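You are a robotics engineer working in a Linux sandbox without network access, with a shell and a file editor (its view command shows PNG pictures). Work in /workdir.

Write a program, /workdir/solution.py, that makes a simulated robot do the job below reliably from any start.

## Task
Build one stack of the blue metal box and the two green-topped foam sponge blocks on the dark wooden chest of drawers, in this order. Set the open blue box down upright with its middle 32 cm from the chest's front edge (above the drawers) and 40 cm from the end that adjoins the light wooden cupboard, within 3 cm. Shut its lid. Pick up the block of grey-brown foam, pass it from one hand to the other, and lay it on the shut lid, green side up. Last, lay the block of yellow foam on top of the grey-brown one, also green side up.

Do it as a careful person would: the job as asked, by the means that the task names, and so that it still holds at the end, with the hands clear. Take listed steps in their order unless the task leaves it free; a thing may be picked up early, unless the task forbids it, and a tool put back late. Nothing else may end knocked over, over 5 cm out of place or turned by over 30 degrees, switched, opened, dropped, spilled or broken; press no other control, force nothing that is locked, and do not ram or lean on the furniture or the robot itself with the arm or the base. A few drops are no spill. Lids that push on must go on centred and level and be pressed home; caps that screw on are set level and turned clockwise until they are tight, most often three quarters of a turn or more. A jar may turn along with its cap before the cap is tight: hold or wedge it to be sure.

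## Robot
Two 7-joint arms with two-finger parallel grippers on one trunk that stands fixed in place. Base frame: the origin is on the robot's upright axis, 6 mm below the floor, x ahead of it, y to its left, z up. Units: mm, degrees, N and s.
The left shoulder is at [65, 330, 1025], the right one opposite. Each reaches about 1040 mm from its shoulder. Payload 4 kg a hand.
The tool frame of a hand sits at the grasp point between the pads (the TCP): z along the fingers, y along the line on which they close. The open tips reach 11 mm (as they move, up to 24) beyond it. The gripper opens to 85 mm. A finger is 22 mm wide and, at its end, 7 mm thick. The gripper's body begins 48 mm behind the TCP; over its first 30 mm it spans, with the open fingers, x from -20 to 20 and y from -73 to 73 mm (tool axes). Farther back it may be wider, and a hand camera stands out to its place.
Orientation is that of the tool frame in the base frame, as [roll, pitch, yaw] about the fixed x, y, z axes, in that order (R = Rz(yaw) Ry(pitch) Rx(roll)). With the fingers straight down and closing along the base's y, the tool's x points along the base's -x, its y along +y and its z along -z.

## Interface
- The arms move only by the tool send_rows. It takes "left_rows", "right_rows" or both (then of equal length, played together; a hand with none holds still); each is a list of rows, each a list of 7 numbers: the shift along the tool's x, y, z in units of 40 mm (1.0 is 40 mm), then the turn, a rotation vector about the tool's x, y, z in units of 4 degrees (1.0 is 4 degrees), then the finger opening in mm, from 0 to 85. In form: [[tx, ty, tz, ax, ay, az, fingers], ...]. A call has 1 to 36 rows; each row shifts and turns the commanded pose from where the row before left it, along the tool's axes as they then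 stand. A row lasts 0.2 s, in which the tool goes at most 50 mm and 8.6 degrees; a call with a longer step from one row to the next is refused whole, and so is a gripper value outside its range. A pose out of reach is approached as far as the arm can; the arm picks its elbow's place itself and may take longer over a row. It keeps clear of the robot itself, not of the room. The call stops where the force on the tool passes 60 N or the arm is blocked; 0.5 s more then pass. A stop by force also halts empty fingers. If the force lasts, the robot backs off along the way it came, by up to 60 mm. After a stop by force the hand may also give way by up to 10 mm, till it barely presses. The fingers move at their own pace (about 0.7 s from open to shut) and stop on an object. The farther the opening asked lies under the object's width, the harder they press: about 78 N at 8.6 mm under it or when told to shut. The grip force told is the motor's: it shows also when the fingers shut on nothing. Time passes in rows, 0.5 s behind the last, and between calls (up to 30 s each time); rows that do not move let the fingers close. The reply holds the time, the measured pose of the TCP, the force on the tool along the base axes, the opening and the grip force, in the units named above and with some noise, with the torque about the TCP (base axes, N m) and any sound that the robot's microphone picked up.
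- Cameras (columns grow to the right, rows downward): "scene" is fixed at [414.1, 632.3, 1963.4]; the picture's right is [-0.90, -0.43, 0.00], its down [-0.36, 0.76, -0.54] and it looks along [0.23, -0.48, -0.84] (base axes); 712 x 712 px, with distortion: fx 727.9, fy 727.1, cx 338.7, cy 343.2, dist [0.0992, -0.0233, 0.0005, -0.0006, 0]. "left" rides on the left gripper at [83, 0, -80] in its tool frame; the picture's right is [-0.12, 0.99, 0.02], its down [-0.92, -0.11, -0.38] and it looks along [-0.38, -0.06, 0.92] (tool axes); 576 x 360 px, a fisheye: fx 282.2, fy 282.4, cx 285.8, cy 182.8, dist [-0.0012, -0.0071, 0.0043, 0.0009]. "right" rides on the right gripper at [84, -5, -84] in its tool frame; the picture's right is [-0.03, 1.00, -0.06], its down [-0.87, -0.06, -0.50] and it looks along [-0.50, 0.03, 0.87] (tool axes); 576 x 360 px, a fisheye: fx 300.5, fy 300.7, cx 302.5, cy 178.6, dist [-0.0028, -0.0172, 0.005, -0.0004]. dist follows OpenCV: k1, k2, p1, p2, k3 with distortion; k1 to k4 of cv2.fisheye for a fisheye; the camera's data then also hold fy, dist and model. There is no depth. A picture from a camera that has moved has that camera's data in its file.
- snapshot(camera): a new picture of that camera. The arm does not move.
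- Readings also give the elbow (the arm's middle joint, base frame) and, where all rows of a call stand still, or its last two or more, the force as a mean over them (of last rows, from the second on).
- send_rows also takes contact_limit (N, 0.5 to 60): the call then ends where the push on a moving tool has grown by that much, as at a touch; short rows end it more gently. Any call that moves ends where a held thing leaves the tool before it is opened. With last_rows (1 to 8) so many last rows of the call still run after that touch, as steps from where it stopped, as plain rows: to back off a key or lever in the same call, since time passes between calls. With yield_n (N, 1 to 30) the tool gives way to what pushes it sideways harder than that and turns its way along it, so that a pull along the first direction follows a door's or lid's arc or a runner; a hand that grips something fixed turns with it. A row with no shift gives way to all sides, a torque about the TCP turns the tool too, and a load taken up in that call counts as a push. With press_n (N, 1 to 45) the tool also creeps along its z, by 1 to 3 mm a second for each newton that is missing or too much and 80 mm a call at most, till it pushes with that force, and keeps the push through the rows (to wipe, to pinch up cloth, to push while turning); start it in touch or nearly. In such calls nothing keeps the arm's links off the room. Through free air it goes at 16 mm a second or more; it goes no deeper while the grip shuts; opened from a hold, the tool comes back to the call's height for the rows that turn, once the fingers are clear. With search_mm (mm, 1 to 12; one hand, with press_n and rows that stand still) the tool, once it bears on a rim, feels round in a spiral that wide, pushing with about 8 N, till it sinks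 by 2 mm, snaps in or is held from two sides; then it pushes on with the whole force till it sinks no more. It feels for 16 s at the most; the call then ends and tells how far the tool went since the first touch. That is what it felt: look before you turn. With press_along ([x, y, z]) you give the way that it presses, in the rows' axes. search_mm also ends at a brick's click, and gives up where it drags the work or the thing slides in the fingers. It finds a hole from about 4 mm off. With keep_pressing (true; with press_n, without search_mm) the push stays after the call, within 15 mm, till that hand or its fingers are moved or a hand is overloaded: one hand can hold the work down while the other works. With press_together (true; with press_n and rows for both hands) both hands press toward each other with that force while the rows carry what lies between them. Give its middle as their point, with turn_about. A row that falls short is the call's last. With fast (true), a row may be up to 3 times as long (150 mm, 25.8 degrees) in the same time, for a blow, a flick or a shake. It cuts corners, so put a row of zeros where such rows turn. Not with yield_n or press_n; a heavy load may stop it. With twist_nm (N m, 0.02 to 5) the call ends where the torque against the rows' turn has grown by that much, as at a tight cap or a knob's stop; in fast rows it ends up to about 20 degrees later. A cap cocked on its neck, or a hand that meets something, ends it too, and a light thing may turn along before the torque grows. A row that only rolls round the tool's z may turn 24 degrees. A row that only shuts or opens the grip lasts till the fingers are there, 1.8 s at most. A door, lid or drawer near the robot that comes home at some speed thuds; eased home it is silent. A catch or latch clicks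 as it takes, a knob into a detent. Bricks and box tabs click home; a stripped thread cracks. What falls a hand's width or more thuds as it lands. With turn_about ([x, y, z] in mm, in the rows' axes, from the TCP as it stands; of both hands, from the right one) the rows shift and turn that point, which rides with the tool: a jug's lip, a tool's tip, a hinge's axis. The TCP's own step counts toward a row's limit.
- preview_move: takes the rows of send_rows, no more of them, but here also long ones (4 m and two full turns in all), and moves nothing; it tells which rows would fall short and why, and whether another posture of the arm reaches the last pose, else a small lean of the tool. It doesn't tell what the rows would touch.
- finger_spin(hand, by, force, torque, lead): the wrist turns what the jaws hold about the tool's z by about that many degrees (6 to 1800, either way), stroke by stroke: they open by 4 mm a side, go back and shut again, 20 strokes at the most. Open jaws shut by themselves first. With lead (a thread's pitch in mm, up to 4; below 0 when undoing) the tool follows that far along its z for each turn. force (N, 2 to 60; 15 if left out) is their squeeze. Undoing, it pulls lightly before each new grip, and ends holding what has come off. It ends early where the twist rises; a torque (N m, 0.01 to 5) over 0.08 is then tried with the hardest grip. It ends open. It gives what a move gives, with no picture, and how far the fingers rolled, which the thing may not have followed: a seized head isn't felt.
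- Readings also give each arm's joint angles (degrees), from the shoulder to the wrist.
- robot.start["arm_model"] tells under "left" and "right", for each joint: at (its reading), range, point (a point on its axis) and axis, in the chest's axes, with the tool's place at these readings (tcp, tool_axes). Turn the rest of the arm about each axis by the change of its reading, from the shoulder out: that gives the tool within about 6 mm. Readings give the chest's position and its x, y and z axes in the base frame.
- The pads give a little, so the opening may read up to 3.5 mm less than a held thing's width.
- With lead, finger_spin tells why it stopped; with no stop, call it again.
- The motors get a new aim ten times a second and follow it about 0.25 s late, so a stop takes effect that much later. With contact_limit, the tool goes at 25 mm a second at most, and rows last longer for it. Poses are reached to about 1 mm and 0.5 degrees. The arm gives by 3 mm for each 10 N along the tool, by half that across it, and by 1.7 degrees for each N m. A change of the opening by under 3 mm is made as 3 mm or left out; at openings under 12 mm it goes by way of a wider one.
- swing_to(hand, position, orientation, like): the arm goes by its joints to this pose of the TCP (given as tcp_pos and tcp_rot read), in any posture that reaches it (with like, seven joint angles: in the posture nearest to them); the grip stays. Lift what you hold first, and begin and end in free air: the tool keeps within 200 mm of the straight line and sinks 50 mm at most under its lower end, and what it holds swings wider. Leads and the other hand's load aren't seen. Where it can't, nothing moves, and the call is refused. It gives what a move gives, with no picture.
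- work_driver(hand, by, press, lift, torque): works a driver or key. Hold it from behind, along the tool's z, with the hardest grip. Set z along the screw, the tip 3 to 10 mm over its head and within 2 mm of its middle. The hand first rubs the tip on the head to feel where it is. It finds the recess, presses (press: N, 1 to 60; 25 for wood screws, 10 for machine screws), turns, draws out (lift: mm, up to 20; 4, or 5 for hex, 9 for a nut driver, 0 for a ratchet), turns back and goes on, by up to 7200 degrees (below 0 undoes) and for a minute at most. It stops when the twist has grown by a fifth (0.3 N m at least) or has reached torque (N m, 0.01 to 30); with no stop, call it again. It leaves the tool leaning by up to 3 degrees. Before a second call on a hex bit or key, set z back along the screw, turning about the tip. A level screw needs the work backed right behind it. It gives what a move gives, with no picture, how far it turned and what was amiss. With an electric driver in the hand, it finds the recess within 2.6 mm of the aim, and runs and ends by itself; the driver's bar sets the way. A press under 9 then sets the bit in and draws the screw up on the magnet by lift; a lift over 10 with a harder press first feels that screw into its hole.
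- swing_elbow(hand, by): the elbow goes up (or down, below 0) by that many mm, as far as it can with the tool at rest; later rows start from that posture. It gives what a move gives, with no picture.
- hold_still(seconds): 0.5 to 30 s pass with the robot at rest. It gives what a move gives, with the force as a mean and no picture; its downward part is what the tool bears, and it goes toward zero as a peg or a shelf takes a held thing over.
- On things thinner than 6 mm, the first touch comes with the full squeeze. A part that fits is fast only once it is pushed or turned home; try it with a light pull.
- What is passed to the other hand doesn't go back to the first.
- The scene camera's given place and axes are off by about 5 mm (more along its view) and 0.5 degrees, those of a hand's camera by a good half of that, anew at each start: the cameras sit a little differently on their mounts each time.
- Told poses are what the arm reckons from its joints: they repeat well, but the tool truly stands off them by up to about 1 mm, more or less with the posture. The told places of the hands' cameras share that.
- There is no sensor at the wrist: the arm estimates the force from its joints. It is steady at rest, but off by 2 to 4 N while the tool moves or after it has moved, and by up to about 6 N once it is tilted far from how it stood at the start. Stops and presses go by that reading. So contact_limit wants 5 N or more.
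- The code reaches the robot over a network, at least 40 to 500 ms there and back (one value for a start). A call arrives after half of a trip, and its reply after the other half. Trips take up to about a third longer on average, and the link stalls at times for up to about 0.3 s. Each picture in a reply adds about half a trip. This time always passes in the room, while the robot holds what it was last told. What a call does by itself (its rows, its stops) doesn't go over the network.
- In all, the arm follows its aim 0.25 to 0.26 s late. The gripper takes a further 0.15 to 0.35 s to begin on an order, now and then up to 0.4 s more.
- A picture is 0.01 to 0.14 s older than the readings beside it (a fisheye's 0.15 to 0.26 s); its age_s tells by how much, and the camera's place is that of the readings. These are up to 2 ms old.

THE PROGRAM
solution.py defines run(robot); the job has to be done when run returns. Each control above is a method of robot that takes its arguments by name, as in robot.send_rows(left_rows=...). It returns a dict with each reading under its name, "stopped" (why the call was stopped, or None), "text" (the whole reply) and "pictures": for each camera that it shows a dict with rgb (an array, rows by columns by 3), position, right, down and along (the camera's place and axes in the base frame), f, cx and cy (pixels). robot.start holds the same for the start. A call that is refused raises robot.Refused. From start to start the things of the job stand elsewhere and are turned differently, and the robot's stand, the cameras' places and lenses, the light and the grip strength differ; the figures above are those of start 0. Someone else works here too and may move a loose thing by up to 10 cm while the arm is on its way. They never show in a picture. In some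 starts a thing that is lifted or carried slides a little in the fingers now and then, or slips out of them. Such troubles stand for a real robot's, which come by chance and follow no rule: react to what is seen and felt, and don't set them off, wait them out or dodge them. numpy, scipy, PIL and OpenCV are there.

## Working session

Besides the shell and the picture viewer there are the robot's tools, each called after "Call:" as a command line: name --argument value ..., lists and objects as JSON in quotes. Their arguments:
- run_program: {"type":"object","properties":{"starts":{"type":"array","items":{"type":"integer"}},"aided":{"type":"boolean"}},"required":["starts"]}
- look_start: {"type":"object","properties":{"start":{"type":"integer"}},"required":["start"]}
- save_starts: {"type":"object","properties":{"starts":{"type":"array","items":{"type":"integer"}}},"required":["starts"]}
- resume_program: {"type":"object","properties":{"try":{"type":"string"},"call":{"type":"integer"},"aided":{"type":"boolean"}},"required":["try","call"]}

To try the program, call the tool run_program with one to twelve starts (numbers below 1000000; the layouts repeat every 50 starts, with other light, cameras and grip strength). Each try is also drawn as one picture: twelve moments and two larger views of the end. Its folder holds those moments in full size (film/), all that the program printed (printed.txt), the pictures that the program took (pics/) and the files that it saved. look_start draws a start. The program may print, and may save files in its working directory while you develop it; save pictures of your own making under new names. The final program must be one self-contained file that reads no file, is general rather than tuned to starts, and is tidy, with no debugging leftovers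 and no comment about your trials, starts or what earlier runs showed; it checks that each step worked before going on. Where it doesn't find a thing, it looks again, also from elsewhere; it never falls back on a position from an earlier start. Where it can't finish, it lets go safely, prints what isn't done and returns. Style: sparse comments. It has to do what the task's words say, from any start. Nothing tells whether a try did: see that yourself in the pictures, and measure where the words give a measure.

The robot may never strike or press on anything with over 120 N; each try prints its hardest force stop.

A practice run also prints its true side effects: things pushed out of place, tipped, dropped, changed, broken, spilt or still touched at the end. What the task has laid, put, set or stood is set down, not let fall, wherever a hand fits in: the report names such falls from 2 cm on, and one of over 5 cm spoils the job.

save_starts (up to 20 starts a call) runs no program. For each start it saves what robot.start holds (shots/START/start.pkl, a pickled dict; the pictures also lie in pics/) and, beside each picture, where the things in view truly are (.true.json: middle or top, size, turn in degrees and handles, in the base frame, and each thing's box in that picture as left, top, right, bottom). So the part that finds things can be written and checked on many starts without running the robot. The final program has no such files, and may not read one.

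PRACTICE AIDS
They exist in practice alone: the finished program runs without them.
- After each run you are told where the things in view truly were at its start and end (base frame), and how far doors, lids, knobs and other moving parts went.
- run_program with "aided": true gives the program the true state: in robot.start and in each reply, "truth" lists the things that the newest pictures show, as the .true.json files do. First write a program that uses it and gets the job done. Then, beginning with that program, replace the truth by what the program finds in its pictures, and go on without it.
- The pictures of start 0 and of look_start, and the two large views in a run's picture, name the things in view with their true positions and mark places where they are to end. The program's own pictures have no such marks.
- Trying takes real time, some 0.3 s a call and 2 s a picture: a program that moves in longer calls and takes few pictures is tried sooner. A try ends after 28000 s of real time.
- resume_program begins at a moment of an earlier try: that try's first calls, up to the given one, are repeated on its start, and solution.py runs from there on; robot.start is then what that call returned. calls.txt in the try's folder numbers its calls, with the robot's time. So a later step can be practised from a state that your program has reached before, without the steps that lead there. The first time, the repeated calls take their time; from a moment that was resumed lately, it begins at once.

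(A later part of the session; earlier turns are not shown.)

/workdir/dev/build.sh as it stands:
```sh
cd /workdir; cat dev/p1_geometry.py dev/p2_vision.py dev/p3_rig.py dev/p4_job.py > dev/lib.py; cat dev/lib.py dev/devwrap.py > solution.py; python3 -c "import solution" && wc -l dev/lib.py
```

Call:
run_program --starts '[71,77,82,83,84]' --aided true

```text
start 71: the program ran to its end; ended at 335 s after 154 calls; force stops 0; side effects: none; picture: runs/024_start71/film.png
truly, at the start (base frame, mm): cash box middle [867.0, 75.0, 869.0], turned -88.0 degrees; packing chest top top [813.0, -236.0, 842.0], turned -94.0 degrees; cash box lid middle [995.0, 78.0, 975.0], turned to 105.0 degrees (shut 0.0, open 105.0); grimy old sponge middle [601.0, -269.0, 858.0]; sponge middle [631.0, 130.0, 858.0]
truly, at the end (base frame, mm): cash box middle [884.0, -168.0, 869.0], turned -93.0 degrees; packing chest top top [813.0, -236.0, 842.0], turned -94.0 degrees; cash box lid middle [881.0, -168.0, 919.0], turned to -0.0 degrees (shut 0.0, open 105.0); grimy old sponge middle [866.0, -170.0, 946.0]; sponge middle [864.0, -171.0, 978.0]; desk fan vanes middle [850.0, -543.0, 1084.0], turned to 0.0 degrees (shut 0.0, open 180.0); desk fan speed dial middle [827.0, -531.0, 885.0], turned to 0.0 degrees (shut 0.0, open 120.0); small brass cash box key middle [783.0, -162.0, 875.0], turned -3.0 degrees; desk fan middle [883.0, -562.0, 1024.0], turned -119.0 degrees; cash box lock middle [806.0, -160.0, 874.0], turned to -0.0 degrees (shut 0.0, open 90.0); lint roller middle [779.0, 389.0, 941.0], turned -19.0 degrees
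truly, parts that move: cash box lid turns from 0 (shut) to 105 (open) degrees: 105 at the start, -0 to 105 on the way, -0 at the end; cash box lock turns from 0 (shut) to 90 (open) degrees: 0 at the start, 0 to 0 on the way, -0 at the end; desk fan vanes turns from 0 (shut) to 180 (open) degrees: 0 at the start, 0 to 0 on the way, 0 at the end; desk fan speed dial turns from 0 (shut) to 120 (open) degrees: 0 at the start, 0 to 0 on the way, 0 at the end; top left packing chest drawer slides from 0 (shut) to 407 (open) mm: 0 at the start, 0 to 0 on the way, 0 at the end; top right packing chest drawer slides from 0 (shut) to 407 (open) mm: 0 at the start, 0 to 0 on the way, 0 at the end; second left packing chest drawer slides from 0 (shut) to 407 (open) mm: 0 at the start, 0 to 0 on the way, 0 at the end; second right packing chest drawer slides from 0 (shut) to 407 (open) mm: 0 at the start, 0 to 0 on the way, 0 at the end
Done: the stack stands at its place.

start 77: the program ran to its end; ended at 366 s after 178 calls; force stops 0; side effects: none; picture: runs/024_start77/film.png
truly, at the start (base frame, mm): cash box middle [803.0, 69.0, 888.0], turned -96.0 degrees; packing chest top top [789.0, -250.0, 861.0], turned -95.0 degrees; cash box lid middle [932.0, 55.0, 996.0], turned to 105.0 degrees (shut 0.0, open 105.0); grimy old sponge middle [646.0, -132.0, 878.0]; sponge middle [588.0, 59.0, 878.0]
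truly, at the end (base frame, mm): cash box middle [858.0, -180.0, 888.0], turned -95.0 degrees; packing chest top top [789.0, -250.0, 861.0], turned -95.0 degrees; cash box lid middle [856.0, -180.0, 937.0], turned to -0.0 degrees (shut 0.0, open 105.0); grimy old sponge middle [839.0, -180.0, 965.0]; sponge middle [832.0, -176.0, 997.0]
truly, parts that move: cash box lid turns from 0 (shut) to 105 (open) degrees: 105 at the start, -0 to 105 on the way, -0 at the end; cash box lock turns from 0 (shut) to 90 (open) degrees: 0 at the start, 0 to 0 on the way, -0 at the end; desk fan vanes turns from 0 (shut) to 180 (open) degrees: 0 at the start, 0 to 0 on the way, 0 at the end; desk fan speed dial turns from 0 (shut) to 120 (open) degrees: 0 at the start, 0 to 0 on the way, 0 at the end; top left packing chest drawer slides from 0 (shut) to 413 (open) mm: 0 at the start, 0 to 0 on the way, 0 at the end; top right packing chest drawer slides from 0 (shut) to 413 (open) mm: 0 at the start, 0 to 0 on the way, 0 at the end; second left packing chest drawer slides from 0 (shut) to 413 (open) mm: -0 at the start, -0 to -0 on the way, -0 at the end
== fault belief box
Setback: the box isn't where it was
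== fault belief grey
Setback: the grey sponge isn't where it was
== fault belief yellow
Setback: the yellow sponge isn't where it was
Done: the stack stands at its place.

start 82: the program ran to its end; ended at 360 s after 181 calls; force stops 0; side effects: none; picture: runs/024_start82/film.png
truly, at the start (base frame, mm): cash box middle [806.0, 210.0, 909.0], turned -78.0 degrees; packing chest top top [834.0, -100.0, 882.0], turned -83.0 degrees; cash box lid middle [935.0, 237.0, 1019.0], turned to 105.0 degrees (shut 0.0, open 105.0); grimy old sponge middle [655.0, -402.0, 898.0]; sponge middle [605.0, 106.0, 898.0]
truly, at the end (base frame, mm): cash box middle [882.0, -3.0, 910.0], turned -83.0 degrees; packing chest top top [834.0, -100.0, 882.0], turned -83.0 degrees; cash box lid middle [879.0, -4.0, 961.0], turned to -0.0 degrees (shut 0.0, open 105.0); grimy old sponge middle [864.0, -1.0, 990.0]; sponge middle [860.0, 1.0, 1023.0]
truly, parts that move: cash box lid turns from 0 (shut) to 105 (open) degrees: 105 at the start, -0 to 105 on the way, -0 at the end; cash box lock turns from 0 (shut) to 90 (open) degrees: -0 at the start, -0 to -0 on the way, -0 at the end; desk fan vanes turns from 0 (shut) to 180 (open) degrees: 0 at the start, 0 to 0 on the way, 0 at the end; desk fan speed dial turns from 0 (shut) to 120 (open) degrees: 0 at the start, 0 to 0 on the way, 0 at the end; top left packing chest drawer slides from 0 (shut) to 421 (open) mm: 0 at the start, 0 to 0 on the way, 0 at the end; top right packing chest drawer slides from 0 (shut) to 421 (open) mm: 0 at the start, 0 to 0 on the way, 0 at the end; second left packing chest drawer slides from 0 (shut) to 421 (open) mm: 0 at the start, 0 to 0 on the way, 0 at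 the end; second right packing chest drawer slides from 0 (shut) to 421 (open) mm: 0 at the start, 0 to 0 on the way, 0 at the end
== fault late box
Setback: a move was stopped in row 2 (left hand): the force on the tool changed by as much as was asked; the commanded pose now lies on the row's line, as far along as the tool got
== fault late grey
== fault late yellow
Setback: the yellow sponge isn't where it was
Done: the stack stands at its place.

start 83: the program ran to its end; ended at 353 s after 179 calls; force stops 0; side effects: none; picture: runs/024_start83/film.png
truly, at the start (base frame, mm): cash box middle [774.0, 122.0, 873.0], turned -94.0 degrees; packing chest top top [758.0, -180.0, 846.0], turned -93.0 degrees; cash box lid middle [903.0, 112.0, 980.0], turned to 105.0 degrees (shut 0.0, open 105.0); grimy old sponge middle [595.0, -148.0, 862.0]; sponge middle [590.0, 176.0, 862.0]
truly, at the end (base frame, mm): cash box middle [829.0, -106.0, 873.0], turned -93.0 degrees; packing chest top top [758.0, -180.0, 846.0], turned -93.0 degrees; cash box lid middle [827.0, -106.0, 922.0], turned to -0.0 degrees (shut 0.0, open 105.0); grimy old sponge middle [807.0, -102.0, 949.0]; sponge middle [811.0, -103.0, 982.0]; desk fan vanes middle [783.0, -479.0, 1114.0], turned to -0.0 degrees (shut 0.0, open 180.0)
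truly, parts that move: cash box lid turns from 0 (shut) to 105 (open) degrees: 105 at the start, -0 to 105 on the way, -0 at the end; desk fan vanes turns from 0 (shut) to 180 (open) degrees: -0 at the start, -0 to -0 on the way, -0 at the end; cash box lock turns from 0 (shut) to 90 (open) degrees: -0 at the start, -0 to -0 on the way, -0 at the end; desk fan speed dial turns from 0 (shut) to 120 (open) degrees: 0 at the start, 0 to 0 on the way, 0 at the end; top left packing chest drawer slides from 0 (shut) to 405 (open) mm: 0 at the start, 0 to 0 on the way, 0 at the end; top right packing chest drawer slides from 0 (shut) to 405 (open) mm: 0 at the start, 0 to 0 on the way, 0 at the end; second left packing chest drawer slides from 0 (shut) to 405 (open) mm: 0 at the start, 0 to 0 on the way, 0 at the end; second right packing chest drawer slides from 0 (shut) to 405 (open) mm: 0 at the start, 0 to 0 on the way, 0 at the end
== fault dropbox
Setback: the box slipped
== fault dropgrey1
Setback: the right hand didn't get the sponge there
Done: the stack stands at its place.

start 84: the program ran to its end; ended at 326 s after 153 calls; force stops 0; side effects: none; picture: runs/024_start84/film.png
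truly, at the start (base frame, mm): cash box middle [761.0, 111.0, 888.0], turned -99.0 degrees; packing chest top top [763.0, -206.0, 861.0], turned -95.0 degrees; cash box lid middle [891.0, 89.0, 997.0], turned to 105.0 degrees (shut 0.0, open 105.0); grimy old sponge middle [606.0, -106.0, 877.0]; sponge middle [600.0, 231.0, 877.0]
truly, at the end (base frame, mm): cash box middle [833.0, -128.0, 888.0], turned -95.0 degrees; packing chest top top [763.0, -206.0, 861.0], turned -95.0 degrees; cash box lid middle [830.0, -128.0, 939.0], turned to -0.0 degrees (shut 0.0, open 105.0); grimy old sponge middle [813.0, -130.0, 966.0]; sponge middle [808.0, -132.0, 998.0]; desk fan vanes middle [784.0, -514.0, 1122.0], turned to 0.0 degrees (shut 0.0, open 180.0); desk fan speed dial middle [759.0, -500.0, 907.0], turned to 0.0 degrees (shut 0.0, open 120.0); small brass cash box key middle [729.0, -118.0, 894.0], turned -5.0 degrees; desk fan middle [819.0, -535.0, 1057.0], turned -120.0 degrees; cash box lock middle [753.0, -117.0, 893.0], turned to -0.0 degrees (shut 0.0, open 90.0)
truly, parts that move: cash box lid turns from 0 (shut) to 105 (open) degrees: 105 at the start, -0 to 105 on the way, -0 at the end; cash box lock turns from 0 (shut) to 90 (open) degrees: -0 at the start, -0 to -0 on the way, -0 at the end; desk fan vanes turns from 0 (shut) to 180 (open) degrees: 0 at the start, 0 to 0 on the way, 0 at the end; desk fan speed dial turns from 0 (shut) to 120 (open) degrees: 0 at the start, 0 to 0 on the way, 0 at the end; top right packing chest drawer slides from 0 (shut) to 413 (open) mm: 0 at the start, 0 to 0 on the way, 0 at the end; second right packing chest drawer slides from 0 (shut) to 413 (open) mm: 0 at the start, 0 to 0 on the way, 0 at the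 end; top left packing chest drawer slides from 0 (shut) to 413 (open) mm: 0 at the start, 0 to 0 on the way, 0 at the end; second left packing chest drawer slides from 0 (shut) to 413 (open) mm: 0 at the start, 0 to 0 on the way, 0 at the end
Done: the stack stands at its place.
```

```bash
cd /workdir; cp dev/lib.py solution.py && python3 -c "import solution" && grep -n "print\|open(\|truth\|pickle" solution.py; wc -l solution.py
```

```text
1287:                print(f"Setback: {trouble}")
1295:    print("Not done: " + "; ".join(words) + "." if words else "Done: the stack stands at its place.")
1295 solution.py
```

Call:
run_program --starts '[35,36,37,38,39,40,41,42]'

```text
start 35: the program ran to its end; ended at 260 s after 120 calls; force stops 0; side effects: none; picture: runs/025_start35/film.png
truly, at the start (base frame, mm): cash box middle [771.0, 179.0, 882.0], turned -90.0 degrees; packing chest top top [805.0, -158.0, 855.0], turned -90.0 degrees; cash box lid middle [903.0, 179.0, 991.0], turned to 105.0 degrees (shut 0.0, open 105.0); grimy old sponge middle [647.0, -372.0, 872.0]; sponge middle [603.0, 118.0, 872.0]
truly, at the end (base frame, mm): cash box middle [868.0, -72.0, 882.0], turned -90.0 degrees; packing chest top top [805.0, -158.0, 855.0], turned -90.0 degrees; cash box lid middle [866.0, -72.0, 932.0], turned to -0.0 degrees (shut 0.0, open 105.0); grimy old sponge middle [852.0, -67.0, 960.0]; sponge middle [848.0, -64.0, 992.0]
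truly, parts that move: cash box lid turns from 0 (shut) to 105 (open) degrees: 105 at the start, -0 to 105 on the way, -0 at the end; cash box lock turns from 0 (shut) to 90 (open) degrees: -0 at the start, -0 to -0 on the way, -0 at the end; desk fan vanes turns from 0 (shut) to 180 (open) degrees: 0 at the start, 0 to 0 on the way, 0 at the end; desk fan speed dial turns from 0 (shut) to 120 (open) degrees: 0 at the start, 0 to 0 on the way, 0 at the end; top left packing chest drawer slides from 0 (shut) to 413 (open) mm: 0 at the start, 0 to 0 on the way, 0 at the end; top right packing chest drawer slides from 0 (shut) to 413 (open) mm: 0 at the start, 0 to 0 on the way, 0 at the end; second right packing chest drawer slides from 0 (shut) to 413 (open) mm: 0 at the start, 0 to 0 on the way, 0 at the end; second left packing chest drawer slides from 0 (shut) to 413 (open) mm: 0 at the start, 0 to 0 on the way, 0 at the end
Done: the stack stands at its place.

start 36: the program ran to its end; ended at 257 s after 120 calls; force stops 0; side effects: none; picture: runs/025_start36/film.png
truly, at the start (base frame, mm): cash box middle [784.0, 139.0, 892.0], turned -84.0 degrees; packing chest top top [773.0, -158.0, 866.0], turned -92.0 degrees; cash box lid middle [914.0, 152.0, 1001.0], turned to 105.0 degrees (shut 0.0, open 105.0); grimy old sponge middle [580.0, -417.0, 882.0]; sponge middle [600.0, 67.0, 882.0]
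truly, at the end (base frame, mm): cash box middle [842.0, -77.0, 892.0], turned -92.0 degrees; packing chest top top [773.0, -158.0, 866.0], turned -92.0 degrees; cash box lid middle [840.0, -76.0, 942.0], turned to -0.0 degrees (shut 0.0, open 105.0); grimy old sponge middle [825.0, -74.0, 970.0]; sponge middle [822.0, -78.0, 1002.0]; desk fan vanes middle [813.0, -466.0, 1122.0], turned to 0.0 degrees (shut 0.0, open 180.0)
truly, parts that move: cash box lid turns from 0 (shut) to 105 (open) degrees: 105 at the start, -0 to 105 on the way, -0 at the end; desk fan vanes turns from 0 (shut) to 180 (open) degrees: 0 at the start, 0 to 0 on the way, 0 at the end; cash box lock turns from 0 (shut) to 90 (open) degrees: -0 at the start, -0 to -0 on the way, -0 at the end; desk fan speed dial turns from 0 (shut) to 120 (open) degrees: 0 at the start, 0 to 0 on the way, 0 at the end; top left packing chest drawer slides from 0 (shut) to 413 (open) mm: 0 at the start, 0 to 0 on the way, 0 at the end; top right packing chest drawer slides from 0 (shut) to 413 (open) mm: 0 at the start, 0 to 0 on the way, 0 at the end; second left packing chest drawer slides from 0 (shut) to 413 (open) mm: 0 at the start, 0 to 0 on the way, 0 at the end; second right packing chest drawer slides from 0 (shut) to 413 (open) mm: 0 at the start, 0 to 0 on the way, 0 at the end
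Done: the stack stands at its place.

start 37: the program ran to its end; ended at 276 s after 120 calls; force stops 0; side effects: none; picture: runs/025_start37/film.png
truly, at the start (base frame, mm): cash box middle [839.0, 130.0, 879.0], turned -81.0 degrees; packing chest top top [806.0, -203.0, 853.0], turned -88.0 degrees; cash box lid middle [966.0, 150.0, 985.0], turned to 105.0 degrees (shut 0.0, open 105.0); grimy old sponge middle [592.0, -222.0, 869.0]; sponge middle [618.0, -97.0, 869.0]
truly, at the end (base frame, mm): cash box middle [867.0, -121.0, 879.0], turned -88.0 degrees; packing chest top top [806.0, -203.0, 853.0], turned -88.0 degrees; cash box lid middle [865.0, -121.0, 928.0], turned to -0.0 degrees (shut 0.0, open 105.0); grimy old sponge middle [848.0, -129.0, 955.0]; sponge middle [839.0, -133.0, 986.0]
truly, parts that move: cash box lid turns from 0 (shut) to 105 (open) degrees: 105 at the start, -0 to 105 on the way, -0 at the end; cash box lock turns from 0 (shut) to 90 (open) degrees: 0 at the start, 0 to 0 on the way, -0 at the end; desk fan vanes turns from 0 (shut) to 180 (open) degrees: 0 at the start, 0 to 0 on the way, 0 at the end; desk fan speed dial turns from 0 (shut) to 120 (open) degrees: 0 at the start, 0 to 0 on the way, 0 at the end; top left packing chest drawer slides from 0 (shut) to 413 (open) mm: 0 at the start, 0 to 0 on the way, 0 at the end; top right packing chest drawer slides from 0 (shut) to 413 (open) mm: 0 at the start, 0 to 0 on the way, 0 at the end; second left packing chest drawer slides from 0 (shut) to 413 (open) mm: 0 at the start, 0 to 0 on the way, 0 at the end; second right packing chest drawer slides from 0 (shut) to 413 (open) mm: 0 at the start, 0 to 0 on the way, 0 at the end
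Done: the stack stands at its place.

start 38: the program ran to its end; ended at 252 s after 120 calls; force stops 0; side effects: none; picture: runs/025_start38/film.png
truly, at the start (base frame, mm): cash box middle [811.0, 89.0, 883.0], turned -104.0 degrees; packing chest top top [798.0, -204.0, 857.0], turned -90.0 degrees; cash box lid middle [937.0, 59.0, 990.0], turned to 105.0 degrees (shut 0.0, open 105.0); grimy old sponge middle [645.0, -343.0, 873.0]; sponge middle [624.0, 49.0, 873.0]
truly, at the end (base frame, mm): cash box middle [860.0, -121.0, 883.0], turned -91.0 degrees; packing chest top top [798.0, -204.0, 857.0], turned -90.0 degrees; cash box lid middle [858.0, -121.0, 932.0], turned to -0.0 degrees (shut 0.0, open 105.0); grimy old sponge middle [834.0, -123.0, 959.0]; sponge middle [828.0, -125.0, 991.0]
truly, parts that move: cash box lid turns from 0 (shut) to 105 (open) degrees: 105 at the start, -0 to 105 on the way, -0 at the end; cash box lock turns from 0 (shut) to 90 (open) degrees: -0 at the start, -0 to -0 on the way, -0 at the end; desk fan vanes turns from 0 (shut) to 180 (open) degrees: 0 at the start, 0 to 0 on the way, 0 at the end; desk fan speed dial turns from 0 (shut) to 120 (open) degrees: 0 at the start, 0 to 0 on the way, 0 at the end; top left packing chest drawer slides from 0 (shut) to 413 (open) mm: 0 at the start, 0 to 0 on the way, 0 at the end; second left packing chest drawer slides from 0 (shut) to 413 (open) mm: 0 at the start, 0 to 0 on the way, 0 at the end; top right packing chest drawer slides from 0 (shut) to 413 (open) mm: 0 at the start, 0 to 0 on the way, 0 at the end; second right packing chest drawer slides from 0 (shut) to 413 (open) mm: 0 at the start, 0 to 0 on the way, 0 at the end
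Done: the stack stands at its place.

start 39: the program ran to its end; ended at 244 s after 120 calls; force stops 0; side effects: none; picture: runs/025_start39/film.png
truly, at the start (base frame, mm): cash box middle [796.0, 250.0, 879.0], turned -99.0 degrees; packing chest top top [787.0, -43.0, 853.0], turned -86.0 degrees; cash box lid middle [924.0, 231.0, 987.0], turned to 105.0 degrees (shut 0.0, open 105.0); grimy old sponge middle [657.0, -380.0, 869.0]; sponge middle [603.0, 70.0, 869.0]
truly, at the end (base frame, mm): cash box middle [848.0, 43.0, 879.0], turned -85.0 degrees; packing chest top top [787.0, -43.0, 853.0], turned -86.0 degrees; cash box lid middle [845.0, 42.0, 929.0], turned to -0.0 degrees (shut 0.0, open 105.0); grimy old sponge middle [830.0, 38.0, 956.0]; sponge middle [827.0, 42.0, 989.0]
truly, parts that move: cash box lid turns from 0 (shut) to 105 (open) degrees: 105 at the start, -0 to 105 on the way, -0 at the end; cash box lock turns from 0 (shut) to 90 (open) degrees: 0 at the start, 0 to 0 on the way, -0 at the end; desk fan vanes turns from 0 (shut) to 180 (open) degrees: 0 at the start, 0 to 0 on the way, 0 at the end; desk fan speed dial turns from 0 (shut) to 120 (open) degrees: 0 at the start, 0 to 0 on the way, 0 at the end; top left packing chest drawer slides from 0 (shut) to 413 (open) mm: 0 at the start, 0 to 0 on the way, 0 at the end; second left packing chest drawer slides from 0 (shut) to 413 (open) mm: -0 at the start, -0 to -0 on the way, -0 at the end; top right packing chest drawer slides from 0 (shut) to 413 (open) mm: 0 at the start, 0 to 0 on the way, 0 at the end; second right packing chest drawer slides from 0 (shut) to 413 (open) mm: 0 at the start, 0 to 0 on the way, 0 at the end
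Done: the stack stands at its place.

start 40: the program ran to its end; ended at 246 s after 120 calls; force stops 0; side effects: none; picture: runs/025_start40/film.png
truly, at the start (base frame, mm): cash box middle [809.0, 235.0, 895.0], turned -82.0 degrees; packing chest top top [814.0, -75.0, 868.0], turned -85.0 degrees; cash box lid middle [937.0, 252.0, 1002.0], turned to 105.0 degrees (shut 0.0, open 105.0); grimy old sponge middle [642.0, -48.0, 885.0]; sponge middle [598.0, 302.0, 885.0]
truly, at the end (base frame, mm): cash box middle [870.0, 11.0, 895.0], turned -85.0 degrees; packing chest top top [814.0, -75.0, 868.0], turned -85.0 degrees; cash box lid middle [868.0, 11.0, 945.0], turned to -0.0 degrees (shut 0.0, open 105.0); grimy old sponge middle [861.0, 10.0, 974.0]; sponge middle [858.0, 8.0, 1006.0]; desk fan vanes middle [885.0, -375.0, 1134.0], turned to 0.0 degrees (shut 0.0, open 180.0)
truly, parts that move: cash box lid turns from 0 (shut) to 105 (open) degrees: 105 at the start, -0 to 105 on the way, -0 at the end; cash box lock turns from 0 (shut) to 90 (open) degrees: -0 at the start, -0 to -0 on the way, -0 at the end; desk fan vanes turns from 0 (shut) to 180 (open) degrees: 0 at the start, 0 to 0 on the way, 0 at the end; desk fan speed dial turns from 0 (shut) to 120 (open) degrees: 0 at the start, 0 to 0 on the way, 0 at the end; top left packing chest drawer slides from 0 (shut) to 413 (open) mm: 0 at the start, 0 to 0 on the way, 0 at the end; top right packing chest drawer slides from 0 (shut) to 413 (open) mm: 0 at the start, 0 to 0 on the way, 0 at the end; second left packing chest drawer slides from 0 (shut) to 413 (open) mm: 0 at the start, 0 to 0 on the way, 0 at the end; second right packing chest drawer slides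 from 0 (shut) to 413 (open) mm: 0 at the start, 0 to 0 on the way, 0 at the end
Done: the stack stands at its place.

start 41: the program ran to its end; ended at 260 s after 120 calls; force stops 0; side effects: none; picture: runs/025_start41/film.png
truly, at the start (base frame, mm): cash box middle [745.0, 123.0, 895.0], turned -85.0 degrees; packing chest top top [759.0, -180.0, 868.0], turned -91.0 degrees; cash box lid middle [875.0, 133.0, 1003.0], turned to 105.0 degrees (shut 0.0, open 105.0); grimy old sponge middle [619.0, -470.0, 884.0]; sponge middle [567.0, 78.0, 884.0]; small brass cash box key middle [643.0, 115.0, 902.0], turned 5.0 degrees
truly, at the end (base frame, mm): cash box middle [820.0, -87.0, 895.0], turned -91.0 degrees; packing chest top top [759.0, -180.0, 868.0], turned -91.0 degrees; cash box lid middle [817.0, -87.0, 946.0], turned to -0.0 degrees (shut 0.0, open 105.0); grimy old sponge middle [801.0, -81.0, 975.0]; sponge middle [797.0, -83.0, 1007.0]
truly, parts that move: cash box lid turns from 0 (shut) to 105 (open) degrees: 105 at the start, -0 to 105 on the way, -0 at the end; cash box lock turns from 0 (shut) to 90 (open) degrees: -0 at the start, -0 to -0 on the way, -0 at the end; desk fan vanes turns from 0 (shut) to 180 (open) degrees: 0 at the start, 0 to 0 on the way, 0 at the end; desk fan speed dial turns from 0 (shut) to 120 (open) degrees: 0 at the start, 0 to 0 on the way, 0 at the end; top right packing chest drawer slides from 0 (shut) to 420 (open) mm: 0 at the start, 0 to 0 on the way, 0 at the end; second right packing chest drawer slides from 0 (shut) to 420 (open) mm: 0 at the start, 0 to 0 on the way, 0 at the end; top left packing chest drawer slides from 0 (shut) to 420 (open) mm: 0 at the start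, 0 to 0 on the way, 0 at the end; second left packing chest drawer slides from 0 (shut) to 420 (open) mm: 0 at the start, 0 to 0 on the way, 0 at the end
Done: the stack stands at its place.

start 42: the program ran to its end; ended at 269 s after 120 calls; force stops 0; side effects: none; picture: runs/025_start42/film.png
truly, at the start (base frame, mm): cash box middle [730.0, 261.0, 895.0], turned -83.0 degrees; packing chest top top [788.0, -42.0, 869.0], turned -84.0 degrees; cash box lid middle [859.0, 277.0, 1003.0], turned to 105.0 degrees (shut 0.0, open 105.0); grimy old sponge middle [614.0, -273.0, 886.0]; sponge middle [558.0, 367.0, 886.0]
truly, at the end (base frame, mm): cash box middle [845.0, 47.0, 895.0], turned -84.0 degrees; packing chest top top [788.0, -42.0, 869.0], turned -84.0 degrees; cash box lid middle [842.0, 47.0, 945.0], turned to -0.0 degrees (shut 0.0, open 105.0); grimy old sponge middle [827.0, 55.0, 972.0]; sponge middle [820.0, 60.0, 1004.0]
truly, parts that move: cash box lid turns from 0 (shut) to 105 (open) degrees: 105 at the start, -0 to 105 on the way, -0 at the end; cash box lock turns from 0 (shut) to 90 (open) degrees: -0 at the start, -0 to -0 on the way, -0 at the end; desk fan vanes turns from 0 (shut) to 180 (open) degrees: 0 at the start, 0 to 0 on the way, 0 at the end; desk fan speed dial turns from 0 (shut) to 120 (open) degrees: 0 at the start, 0 to 0 on the way, 0 at the end; top left packing chest drawer slides from 0 (shut) to 413 (open) mm: 0 at the start, 0 to 0 on the way, 0 at the end; top right packing chest drawer slides from 0 (shut) to 413 (open) mm: 0 at the start, 0 to 0 on the way, 0 at the end; second left packing chest drawer slides from 0 (shut) to 413 (open) mm: 0 at the start, 0 to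 0 on the way, 0 at the end; second right packing chest drawer slides from 0 (shut) to 413 (open) mm: 0 at the start, 0 to 0 on the way, 0 at the end
Done: the stack stands at its place.
```

Call:
run_program --starts '[43,44,45,46,47,48,49]'

```text
start 43: the program ran to its end; ended at 905 s after 371 calls; force stops 0; side effects: none; picture: runs/026_start43/film.png
truly, at the start (base frame, mm): cash box middle [803.0, 99.0, 887.0], turned -100.0 degrees; packing chest top top [813.0, -205.0, 861.0], turned -93.0 degrees; cash box lid middle [930.0, 76.0, 995.0], turned to 105.0 degrees (shut 0.0, open 105.0); grimy old sponge middle [613.0, -288.0, 877.0]; sponge middle [654.0, 70.0, 877.0]
truly, at the end (base frame, mm): cash box middle [882.0, -129.0, 887.0], turned -94.0 degrees; packing chest top top [813.0, -205.0, 861.0], turned -93.0 degrees; cash box lid middle [880.0, -129.0, 936.0], turned to -0.0 degrees (shut 0.0, open 105.0); grimy old sponge middle [866.0, -126.0, 964.0]; sponge middle [654.0, 70.0, 877.0]; desk fan vanes middle [841.0, -511.0, 1127.0], turned to 0.0 degrees (shut 0.0, open 180.0); desk fan speed dial middle [816.0, -498.0, 909.0], turned to 0.0 degrees (shut 0.0, open 120.0); small brass cash box key middle [780.0, -122.0, 893.0], turned -4.0 degrees; desk fan middle [878.0, -531.0, 1061.0], turned -118.0 degrees; cash box lock middle [803.0, -120.0, 892.0], turned to -0.0 degrees (shut 0.0, open 90.0); lint roller middle [787.0, 457.0, 975.0], turned 68.0 degrees
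truly, parts that move: cash box lid turns from 0 (shut) to 105 (open) degrees: 105 at the start, -0 to 105 on the way, -0 at the end; cash box lock turns from 0 (shut) to 90 (open) degrees: 0 at the start, 0 to 0 on the way, -0 at the end; desk fan vanes turns from 0 (shut) to 180 (open) degrees: 0 at the start, 0 to 0 on the way, 0 at the end; desk fan speed dial turns from 0 (shut) to 120 (open) degrees: 0 at the start, 0 to 0 on the way, 0 at the end; top left packing chest drawer slides from 0 (shut) to 413 (open) mm: 0 at the start, 0 to 0 on the way, 0 at the end; top right packing chest drawer slides from 0 (shut) to 413 (open) mm: 0 at the start, 0 to 0 on the way, 0 at the end; second right packing chest drawer slides from 0 (shut) to 413 (open) mm: 0 at the start, 0 to 0 on the way, 0 at the end; second left packing chest drawer slides from 0 (shut) to 413 (open) mm: 0 at the start, 0 to 0 on the way, 0 at the end
Setback: the lid isn't felt
Setback: the two sponges aren't found
Setback: the lid isn't felt
Setback: the lid isn't felt
Setback: the lid isn't felt
Setback: the lid isn't felt
Setback: the lid isn't felt
Setback: the two sponges aren't found
Setback: the lid isn't felt
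Setback: the two sponges aren't found
Setback: the lid isn't felt
Setback: the lid isn't felt
Setback: the two sponges aren't found
Not done: the lid isn't shut; the grey-brown sponge isn't passed over and laid on the lid; the yellow sponge isn't laid on the grey-brown one.

start 44: the program ran to its end; ended at 681 s after 340 calls; force stops 0; side effects: none; picture: runs/026_start44/film.png
truly, at the start (base frame, mm): cash box middle [828.0, 126.0, 903.0], turned -77.0 degrees; packing chest top top [752.0, -197.0, 876.0], turned -96.0 degrees; cash box lid middle [956.0, 155.0, 1012.0], turned to 105.0 degrees (shut 0.0, open 105.0); grimy old sponge middle [523.0, -430.0, 893.0]; sponge middle [574.0, -32.0, 893.0]
truly, at the end (base frame, mm): cash box middle [823.0, -114.0, 903.0], turned -96.0 degrees; packing chest top top [752.0, -197.0, 876.0], turned -96.0 degrees; cash box lid middle [821.0, -114.0, 954.0], turned to -0.0 degrees (shut 0.0, open 105.0); grimy old sponge middle [635.0, 87.0, 893.0]; sponge middle [574.0, -32.0, 893.0]; desk fan vanes middle [771.0, -512.0, 1136.0], turned to 0.0 degrees (shut 0.0, open 180.0)
truly, parts that move: cash box lid turns from 0 (shut) to 105 (open) degrees: 105 at the start, -0 to 105 on the way, -0 at the end; desk fan vanes turns from 0 (shut) to 180 (open) degrees: 0 at the start, 0 to 0 on the way, 0 at the end; cash box lock turns from 0 (shut) to 90 (open) degrees: -0 at the start, -0 to -0 on the way, -0 at the end; desk fan speed dial turns from 0 (shut) to 120 (open) degrees: 0 at the start, 0 to 0 on the way, 0 at the end; top left packing chest drawer slides from 0 (shut) to 419 (open) mm: 0 at the start, 0 to 0 on the way, 0 at the end; top right packing chest drawer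 slides from 0 (shut) to 419 (open) mm: 0 at the start, 0 to 0 on the way, 0 at the end; second right packing chest drawer slides from 0 (shut) to 419 (open) mm: 0 at the start, 0 to 0 on the way, 0 at the end; second left packing chest drawer slides from 0 (shut) to 419 (open) mm: 0 at the start, 0 to 0 on the way, 0 at the end
Setback: it found no way there; nothing moved
Not done: the grey-brown sponge isn't passed over and laid on the lid; the yellow sponge isn't laid on the grey-brown one.

start 45: the program ran to its end; ended at 252 s after 120 calls; force stops 0; side effects: none; picture: runs/026_start45/film.png
truly, at the start (base frame, mm): cash box middle [749.0, 120.0, 883.0], turned -98.0 degrees; packing chest top top [772.0, -189.0, 856.0], turned -92.0 degrees; cash box lid middle [876.0, 102.0, 989.0], turned to 105.0 degrees (shut 0.0, open 105.0); grimy old sponge middle [621.0, -462.0, 873.0]; sponge middle [580.0, 5.0, 873.0]
truly, at the end (base frame, mm): cash box middle [836.0, -103.0, 883.0], turned -93.0 degrees; packing chest top top [772.0, -189.0, 856.0], turned -92.0 degrees; cash box lid middle [834.0, -103.0, 933.0], turned to -0.0 degrees (shut 0.0, open 105.0); grimy old sponge middle [814.0, -101.0, 960.0]; sponge middle [814.0, -99.0, 993.0]; desk fan vanes middle [801.0, -491.0, 1136.0], turned to 0.0 degrees (shut 0.0, open 180.0)
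truly, parts that move: cash box lid turns from 0 (shut) to 105 (open) degrees: 105 at the start, -0 to 105 on the way, -0 at the end; cash box lock turns from 0 (shut) to 90 (open) degrees: -0 at the start, -0 to -0 on the way, -0 at the end; desk fan vanes turns from 0 (shut) to 180 (open) degrees: 0 at the start, 0 to 0 on the way, 0 at the end; desk fan speed dial turns from 0 (shut) to 120 (open) degrees: 0 at the start, 0 to 0 on the way, 0 at the end; top left packing chest drawer slides from 0 (shut) to 413 (open) mm: 0 at the start, 0 to 0 on the way, 0 at the end; top right packing chest drawer slides from 0 (shut) to 413 (open) mm: 0 at the start, 0 to 0 on the way, 0 at the end; second left packing chest drawer slides from 0 (shut) to 413 (open) mm: 0 at the start, 0 to 0 on the way, 0 at the end; second right packing chest drawer slides from 0 (shut) to 413 (open) mm: 0 at the start, 0 to 0 on the way, 0 at the end
Done: the stack stands at its place.

start 46: the program ran to its end; ended at 790 s after 281 calls; force stops 0; side effects: none; picture: runs/026_start46/film.png
truly, at the start (base frame, mm): cash box middle [765.0, 245.0, 892.0], turned -98.0 degrees; packing chest top top [793.0, -69.0, 865.0], turned -88.0 degrees; cash box lid middle [895.0, 228.0, 1001.0], turned to 105.0 degrees (shut 0.0, open 105.0); grimy old sponge middle [583.0, -133.0, 882.0]; sponge middle [580.0, 254.0, 882.0]
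truly, at the end (base frame, mm): cash box middle [851.0, 14.0, 892.0], turned -87.0 degrees; packing chest top top [793.0, -69.0, 865.0], turned -88.0 degrees; cash box lid middle [848.0, 13.0, 943.0], turned to -0.0 degrees (shut 0.0, open 105.0); grimy old sponge middle [823.0, 10.0, 970.0]; sponge middle [580.0, 254.0, 882.0]; desk fan vanes middle [854.0, -372.0, 1127.0], turned to 0.0 degrees (shut 0.0, open 180.0); small brass cash box key middle [747.0, 8.0, 899.0], turned 3.0 degrees; lint roller middle [602.0, 512.0, 890.0], turned 9.0 degrees; cash box lock middle [770.0, 13.0, 898.0], turned to -0.0 degrees (shut 0.0, open 90.0); desk fan speed dial middle [828.0, -362.0, 912.0], turned to 0.0 degrees (shut 0.0, open 120.0)
truly, parts that move: cash box lid turns from 0 (shut) to 105 (open) degrees: 105 at the start, -0 to 105 on the way, -0 at the end; cash box lock turns from 0 (shut) to 90 (open) degrees: -0 at the start, -0 to -0 on the way, -0 at the end; desk fan vanes turns from 0 (shut) to 180 (open) degrees: 0 at the start, 0 to 0 on the way, 0 at the end; desk fan speed dial turns from 0 (shut) to 120 (open) degrees: 0 at the start, 0 to 0 on the way, 0 at the end; top left packing chest drawer slides from 0 (shut) to 413 (open) mm: 0 at the start, 0 to 0 on the way, 0 at the end; second left packing chest drawer slides from 0 (shut) to 413 (open) mm: 0 at the start, 0 to 0 on the way, 0 at the end; top right packing chest drawer slides from 0 (shut) to 413 (open) mm: 0 at the start, 0 to 0 on the way, 0 at the end; second right packing chest drawer slides from 0 (shut) to 413 (open) mm: 0 at the start, 0 to 0 on the way, 0 at the end
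Setback: the way planned is out of reach
Setback: the way planned is out of reach
Setback: the way planned is out of reach
Setback: the way planned is out of reach
Setback: the way planned is out of reach
Setback: the way planned is out of reach
Setback: the way planned is out of reach
Setback: the way planned is out of reach
Setback: the way planned is out of reach
Setback: the way planned is out of reach
Setback: the way planned is out of reach
Setback: the way planned is out of reach
Setback: the way planned is out of reach
Not done: the yellow sponge isn't laid on the grey-brown one.

start 47: the program ran to its end; ended at 247 s after 122 calls; force stops 0; side effects: none; picture: runs/026_start47/film.png
truly, at the start (base frame, mm): cash box middle [735.0, 230.0, 878.0], turned -77.0 degrees; packing chest top top [782.0, -94.0, 852.0], turned -86.0 degrees; cash box lid middle [862.0, 259.0, 986.0], turned to 105.0 degrees (shut 0.0, open 105.0); grimy old sponge middle [547.0, 6.0, 868.0]; sponge middle [540.0, 179.0, 868.0]; small brass cash box key middle [634.0, 208.0, 884.0], turned 13.0 degrees
truly, at the end (base frame, mm): cash box middle [841.0, -10.0, 878.0], turned -86.0 degrees; packing chest top top [782.0, -94.0, 852.0], turned -86.0 degrees; cash box lid middle [838.0, -11.0, 927.0], turned to -0.0 degrees (shut 0.0, open 105.0); grimy old sponge middle [821.0, -13.0, 955.0]; sponge middle [813.0, -11.0, 986.0]
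truly, parts that move: cash box lid turns from 0 (shut) to 105 (open) degrees: 105 at the start, -0 to 105 on the way, -0 at the end; cash box lock turns from 0 (shut) to 90 (open) degrees: -0 at the start, -0 to -0 on the way, -0 at the end; desk fan vanes turns from 0 (shut) to 180 (open) degrees: 0 at the start, 0 to 0 on the way, 0 at the end; desk fan speed dial turns from 0 (shut) to 120 (open) degrees: 0 at the start, 0 to 0 on the way, 0 at the end; top left packing chest drawer slides from 0 (shut) to 413 (open) mm: 0 at the start, 0 to 0 on the way, 0 at the end; top right packing chest drawer slides from 0 (shut) to 413 (open) mm: 0 at the start, 0 to 0 on the way, 0 at the end; second left packing chest drawer slides from 0 (shut) to 413 (open) mm: 0 at the start, 0 to 0 on the way, 0 at the end
Done: the stack stands at its place.

start 48: the program ran to its end; ended at 279 s after 120 calls; force stops 0; side effects: none; picture: runs/026_start48/film.png
truly, at the start (base frame, mm): cash box middle [785.0, 150.0, 880.0], turned -98.0 degrees; packing chest top top [812.0, -134.0, 853.0], turned -90.0 degrees; cash box lid middle [916.0, 131.0, 989.0], turned to 105.0 degrees (shut 0.0, open 105.0); grimy old sponge middle [603.0, -280.0, 869.0]; sponge middle [604.0, 79.0, 869.0]
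truly, at the end (base frame, mm): cash box middle [876.0, -50.0, 880.0], turned -90.0 degrees; packing chest top top [812.0, -134.0, 853.0], turned -90.0 degrees; cash box lid middle [873.0, -50.0, 930.0], turned to -0.0 degrees (shut 0.0, open 105.0); grimy old sponge middle [860.0, -45.0, 958.0]; sponge middle [857.0, -46.0, 990.0]
truly, parts that move: cash box lid turns from 0 (shut) to 105 (open) degrees: 105 at the start, -0 to 105 on the way, -0 at the end; cash box lock turns from 0 (shut) to 90 (open) degrees: -0 at the start, -0 to -0 on the way, -0 at the end; desk fan vanes turns from 0 (shut) to 180 (open) degrees: 0 at the start, 0 to 0 on the way, 0 at the end; desk fan speed dial turns from 0 (shut) to 120 (open) degrees: 0 at the start, 0 to 0 on the way, 0 at the end; top left packing chest drawer slides from 0 (shut) to 413 (open) mm: 0 at the start, 0 to 0 on the way, 0 at the end; top right packing chest drawer slides from 0 (shut) to 413 (open) mm: 0 at the start, 0 to 0 on the way, 0 at the end; second right packing chest drawer slides from 0 (shut) to 413 (open) mm: 0 at the start, 0 to 0 on the way, 0 at the end; second left packing chest drawer slides from 0 (shut) to 413 (open) mm: 0 at the start, 0 to 0 on the way, 0 at the end
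Done: the stack stands at its place.

start 49: the program ran to its end; ended at 272 s after 120 calls; force stops 0; side effects: none; picture: runs/026_start49/film.png
truly, at the start (base frame, mm): cash box middle [783.0, 215.0, 878.0], turned -89.0 degrees; packing chest top top [805.0, -95.0, 851.0], turned -83.0 degrees; cash box lid middle [911.0, 217.0, 984.0], turned to 105.0 degrees (shut 0.0, open 105.0); grimy old sponge middle [650.0, -330.0, 868.0]; sponge middle [624.0, 326.0, 868.0]
truly, at the end (base frame, mm): cash box middle [859.0, -8.0, 878.0], turned -83.0 degrees; packing chest top top [805.0, -95.0, 851.0], turned -83.0 degrees; cash box lid middle [856.0, -9.0, 928.0], turned to -0.0 degrees (shut 0.0, open 105.0); grimy old sponge middle [844.0, -5.0, 956.0]; sponge middle [837.0, -6.0, 987.0]
truly, parts that move: cash box lid turns from 0 (shut) to 105 (open) degrees: 105 at the start, -0 to 105 on the way, -0 at the end; cash box lock turns from 0 (shut) to 90 (open) degrees: -0 at the start, -0 to -0 on the way, -0 at the end; desk fan vanes turns from 0 (shut) to 180 (open) degrees: 0 at the start, 0 to 0 on the way, 0 at the end; desk fan speed dial turns from 0 (shut) to 120 (open) degrees: 0 at the start, 0 to 0 on the way, 0 at the end; top right packing chest drawer slides from 0 (shut) to 413 (open) mm: 0 at the start, 0 to 0 on the way, 0 at the end; second right packing chest drawer slides from 0 (shut) to 413 (open) mm: 0 at the start, 0 to 0 on the way, 0 at the end; top left packing chest drawer slides from 0 (shut) to 413 (open) mm: 0 at the start, 0 to 0 on the way, 0 at the end; second left packing chest drawer slides from 0 (shut) to 413 (open) mm: 0 at the start, 0 to 0 on the way, 0 at the end
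Done: the stack stands at its place.
```

```bash
cd /workdir; sh dev/build.sh; head -c 1500 runs/026_start44/calls.txt | head -5 | cut -c1-200; grep -n -i "refus" runs/026_start44/calls.txt | cut -c1-200
```

```text
1295 dev/lib.py
1 11.0 s swing_to
2 22.6 s swing_to
3 23.8 s send_rows
4 25.0 s hold_still
5 25.2 s snapshot
```

Call:
run_program --starts '[43,44,46]' --aided true

```text
start 43: the program ran to its end; ended at 277 s after 120 calls; force stops 0; side effects: none; picture: runs/027_start43/film.png
truly, at the start (base frame, mm): cash box middle [803.0, 99.0, 887.0], turned -100.0 degrees; packing chest top top [813.0, -205.0, 861.0], turned -93.0 degrees; cash box lid middle [930.0, 76.0, 995.0], turned to 105.0 degrees (shut 0.0, open 105.0); grimy old sponge middle [613.0, -288.0, 877.0]; sponge middle [654.0, 70.0, 877.0]
truly, at the end (base frame, mm): cash box middle [881.0, -129.0, 887.0], turned -93.0 degrees; packing chest top top [813.0, -205.0, 861.0], turned -93.0 degrees; cash box lid middle [879.0, -129.0, 936.0], turned to -0.0 degrees (shut 0.0, open 105.0); grimy old sponge middle [860.0, -123.0, 963.0]; sponge middle [850.0, -122.0, 995.0]; desk fan vanes middle [841.0, -511.0, 1127.0], turned to 0.0 degrees (shut 0.0, open 180.0)
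truly, parts that move: cash box lid turns from 0 (shut) to 105 (open) degrees: 105 at the start, -0 to 105 on the way, -0 at the end; cash box lock turns from 0 (shut) to 90 (open) degrees: 0 at the start, 0 to 0 on the way, -0 at the end; desk fan vanes turns from 0 (shut) to 180 (open) degrees: 0 at the start, 0 to 0 on the way, 0 at the end; desk fan speed dial turns from 0 (shut) to 120 (open) degrees: 0 at the start, 0 to 0 on the way, 0 at the end; top left packing chest drawer slides from 0 (shut) to 413 (open) mm: 0 at the start, 0 to 0 on the way, 0 at the end; top right packing chest drawer slides from 0 (shut) to 413 (open) mm: 0 at the start, 0 to 0 on the way, 0 at the end; second right packing chest drawer slides from 0 (shut) to 413 (open) mm: 0 at the start, 0 to 0 on the way, 0 at the end; second left packing chest drawer slides from 0 (shut) to 413 (open) mm: 0 at the start, 0 to 0 on the way, 0 at the end
Done: the stack stands at its place.

start 44: the program ran to its end; ended at 503 s after 245 calls; force stops 0; side effects: none; picture: runs/027_start44/film.png
truly, at the start (base frame, mm): cash box middle [828.0, 126.0, 903.0], turned -77.0 degrees; packing chest top top [752.0, -197.0, 876.0], turned -96.0 degrees; cash box lid middle [956.0, 155.0, 1012.0], turned to 105.0 degrees (shut 0.0, open 105.0); grimy old sponge middle [523.0, -430.0, 893.0]; sponge middle [574.0, -32.0, 893.0]
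truly, at the end (base frame, mm): cash box middle [823.0, -115.0, 903.0], turned -96.0 degrees; packing chest top top [752.0, -197.0, 876.0], turned -96.0 degrees; cash box lid middle [821.0, -115.0, 954.0], turned to -0.0 degrees (shut 0.0, open 105.0); grimy old sponge middle [634.0, 88.0, 893.0]; sponge middle [574.0, -32.0, 893.0]; desk fan vanes middle [771.0, -512.0, 1136.0], turned to 0.0 degrees (shut 0.0, open 180.0)
truly, parts that move: cash box lid turns from 0 (shut) to 105 (open) degrees: 105 at the start, -0 to 105 on the way, -0 at the end; desk fan vanes turns from 0 (shut) to 180 (open) degrees: 0 at the start, 0 to 0 on the way, 0 at the end; cash box lock turns from 0 (shut) to 90 (open) degrees: -0 at the start, -0 to -0 on the way, -0 at the end; desk fan speed dial turns from 0 (shut) to 120 (open) degrees: 0 at the start, 0 to 0 on the way, 0 at the end; top left packing chest drawer slides from 0 (shut) to 419 (open) mm: 0 at the start, 0 to 0 on the way, 0 at the end; top right packing chest drawer slides from 0 (shut) to 419 (open) mm: 0 at the start, 0 to 0 on the way, 0 at the end; second right packing chest drawer slides from 0 (shut) to 419 (open) mm: 0 at the start, 0 to 0 on the way, 0 at the end; second left packing chest drawer slides from 0 (shut) to 419 (open) mm: 0 at the start, 0 to 0 on the way, 0 at the end
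Not done: the grey-brown sponge isn't passed over and laid on the lid; the yellow sponge isn't laid on the grey-brown one.

start 46: the program ran to its end; ended at 573 s after 211 calls; force stops 0; side effects: none; picture: runs/027_start46/film.png
truly, at the start (base frame, mm): cash box middle [765.0, 245.0, 892.0], turned -98.0 degrees; packing chest top top [793.0, -69.0, 865.0], turned -88.0 degrees; cash box lid middle [895.0, 228.0, 1001.0], turned to 105.0 degrees (shut 0.0, open 105.0); grimy old sponge middle [583.0, -133.0, 882.0]; sponge middle [580.0, 254.0, 882.0]
truly, at the end (base frame, mm): cash box middle [852.0, 16.0, 892.0], turned -87.0 degrees; packing chest top top [793.0, -69.0, 865.0], turned -88.0 degrees; cash box lid middle [849.0, 16.0, 943.0], turned to -0.0 degrees (shut 0.0, open 105.0); grimy old sponge middle [823.0, 12.0, 970.0]; sponge middle [580.0, 254.0, 882.0]; desk fan vanes middle [854.0, -372.0, 1127.0], turned to 0.0 degrees (shut 0.0, open 180.0); small brass cash box key middle [748.0, 11.0, 899.0], turned 3.0 degrees; desk fan speed dial middle [828.0, -362.0, 912.0], turned to 0.0 degrees (shut 0.0, open 120.0); lint roller middle [602.0, 512.0, 890.0], turned 9.0 degrees; cash box lock middle [771.0, 15.0, 898.0], turned to -0.0 degrees (shut 0.0, open 90.0); desk fan middle [892.0, -388.0, 1062.0], turned -113.0 degrees
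truly, parts that move: cash box lid turns from 0 (shut) to 105 (open) degrees: 105 at the start, -0 to 105 on the way, -0 at the end; cash box lock turns from 0 (shut) to 90 (open) degrees: -0 at the start, -0 to -0 on the way, -0 at the end; desk fan vanes turns from 0 (shut) to 180 (open) degrees: 0 at the start, 0 to 0 on the way, 0 at the end; desk fan speed dial turns from 0 (shut) to 120 (open) degrees: 0 at the start, 0 to 0 on the way, 0 at the end; top left packing chest drawer slides from 0 (shut) to 413 (open) mm: 0 at the start, 0 to 0 on the way, 0 at the end; second left packing chest drawer slides from 0 (shut) to 413 (open) mm: 0 at the start, 0 to 0 on the way, 0 at the end; top right packing chest drawer slides from 0 (shut) to 413 (open) mm: 0 at the start, 0 to 0 on the way, 0 at the end; second right packing chest drawer slides from 0 (shut) to 413 (open) mm: 0 at the start, 0 to 0 on the way, 0 at the end
Setback: the way planned is out of reach
Setback: the way planned is out of reach
Setback: the way planned is out of reach
Setback: the way planned is out of reach
Setback: the way planned is out of reach
Setback: the way planned is out of reach
Setback: the way planned is out of reach
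Setback: the way planned is out of reach
Not done: the yellow sponge isn't laid on the grey-brown one.
```

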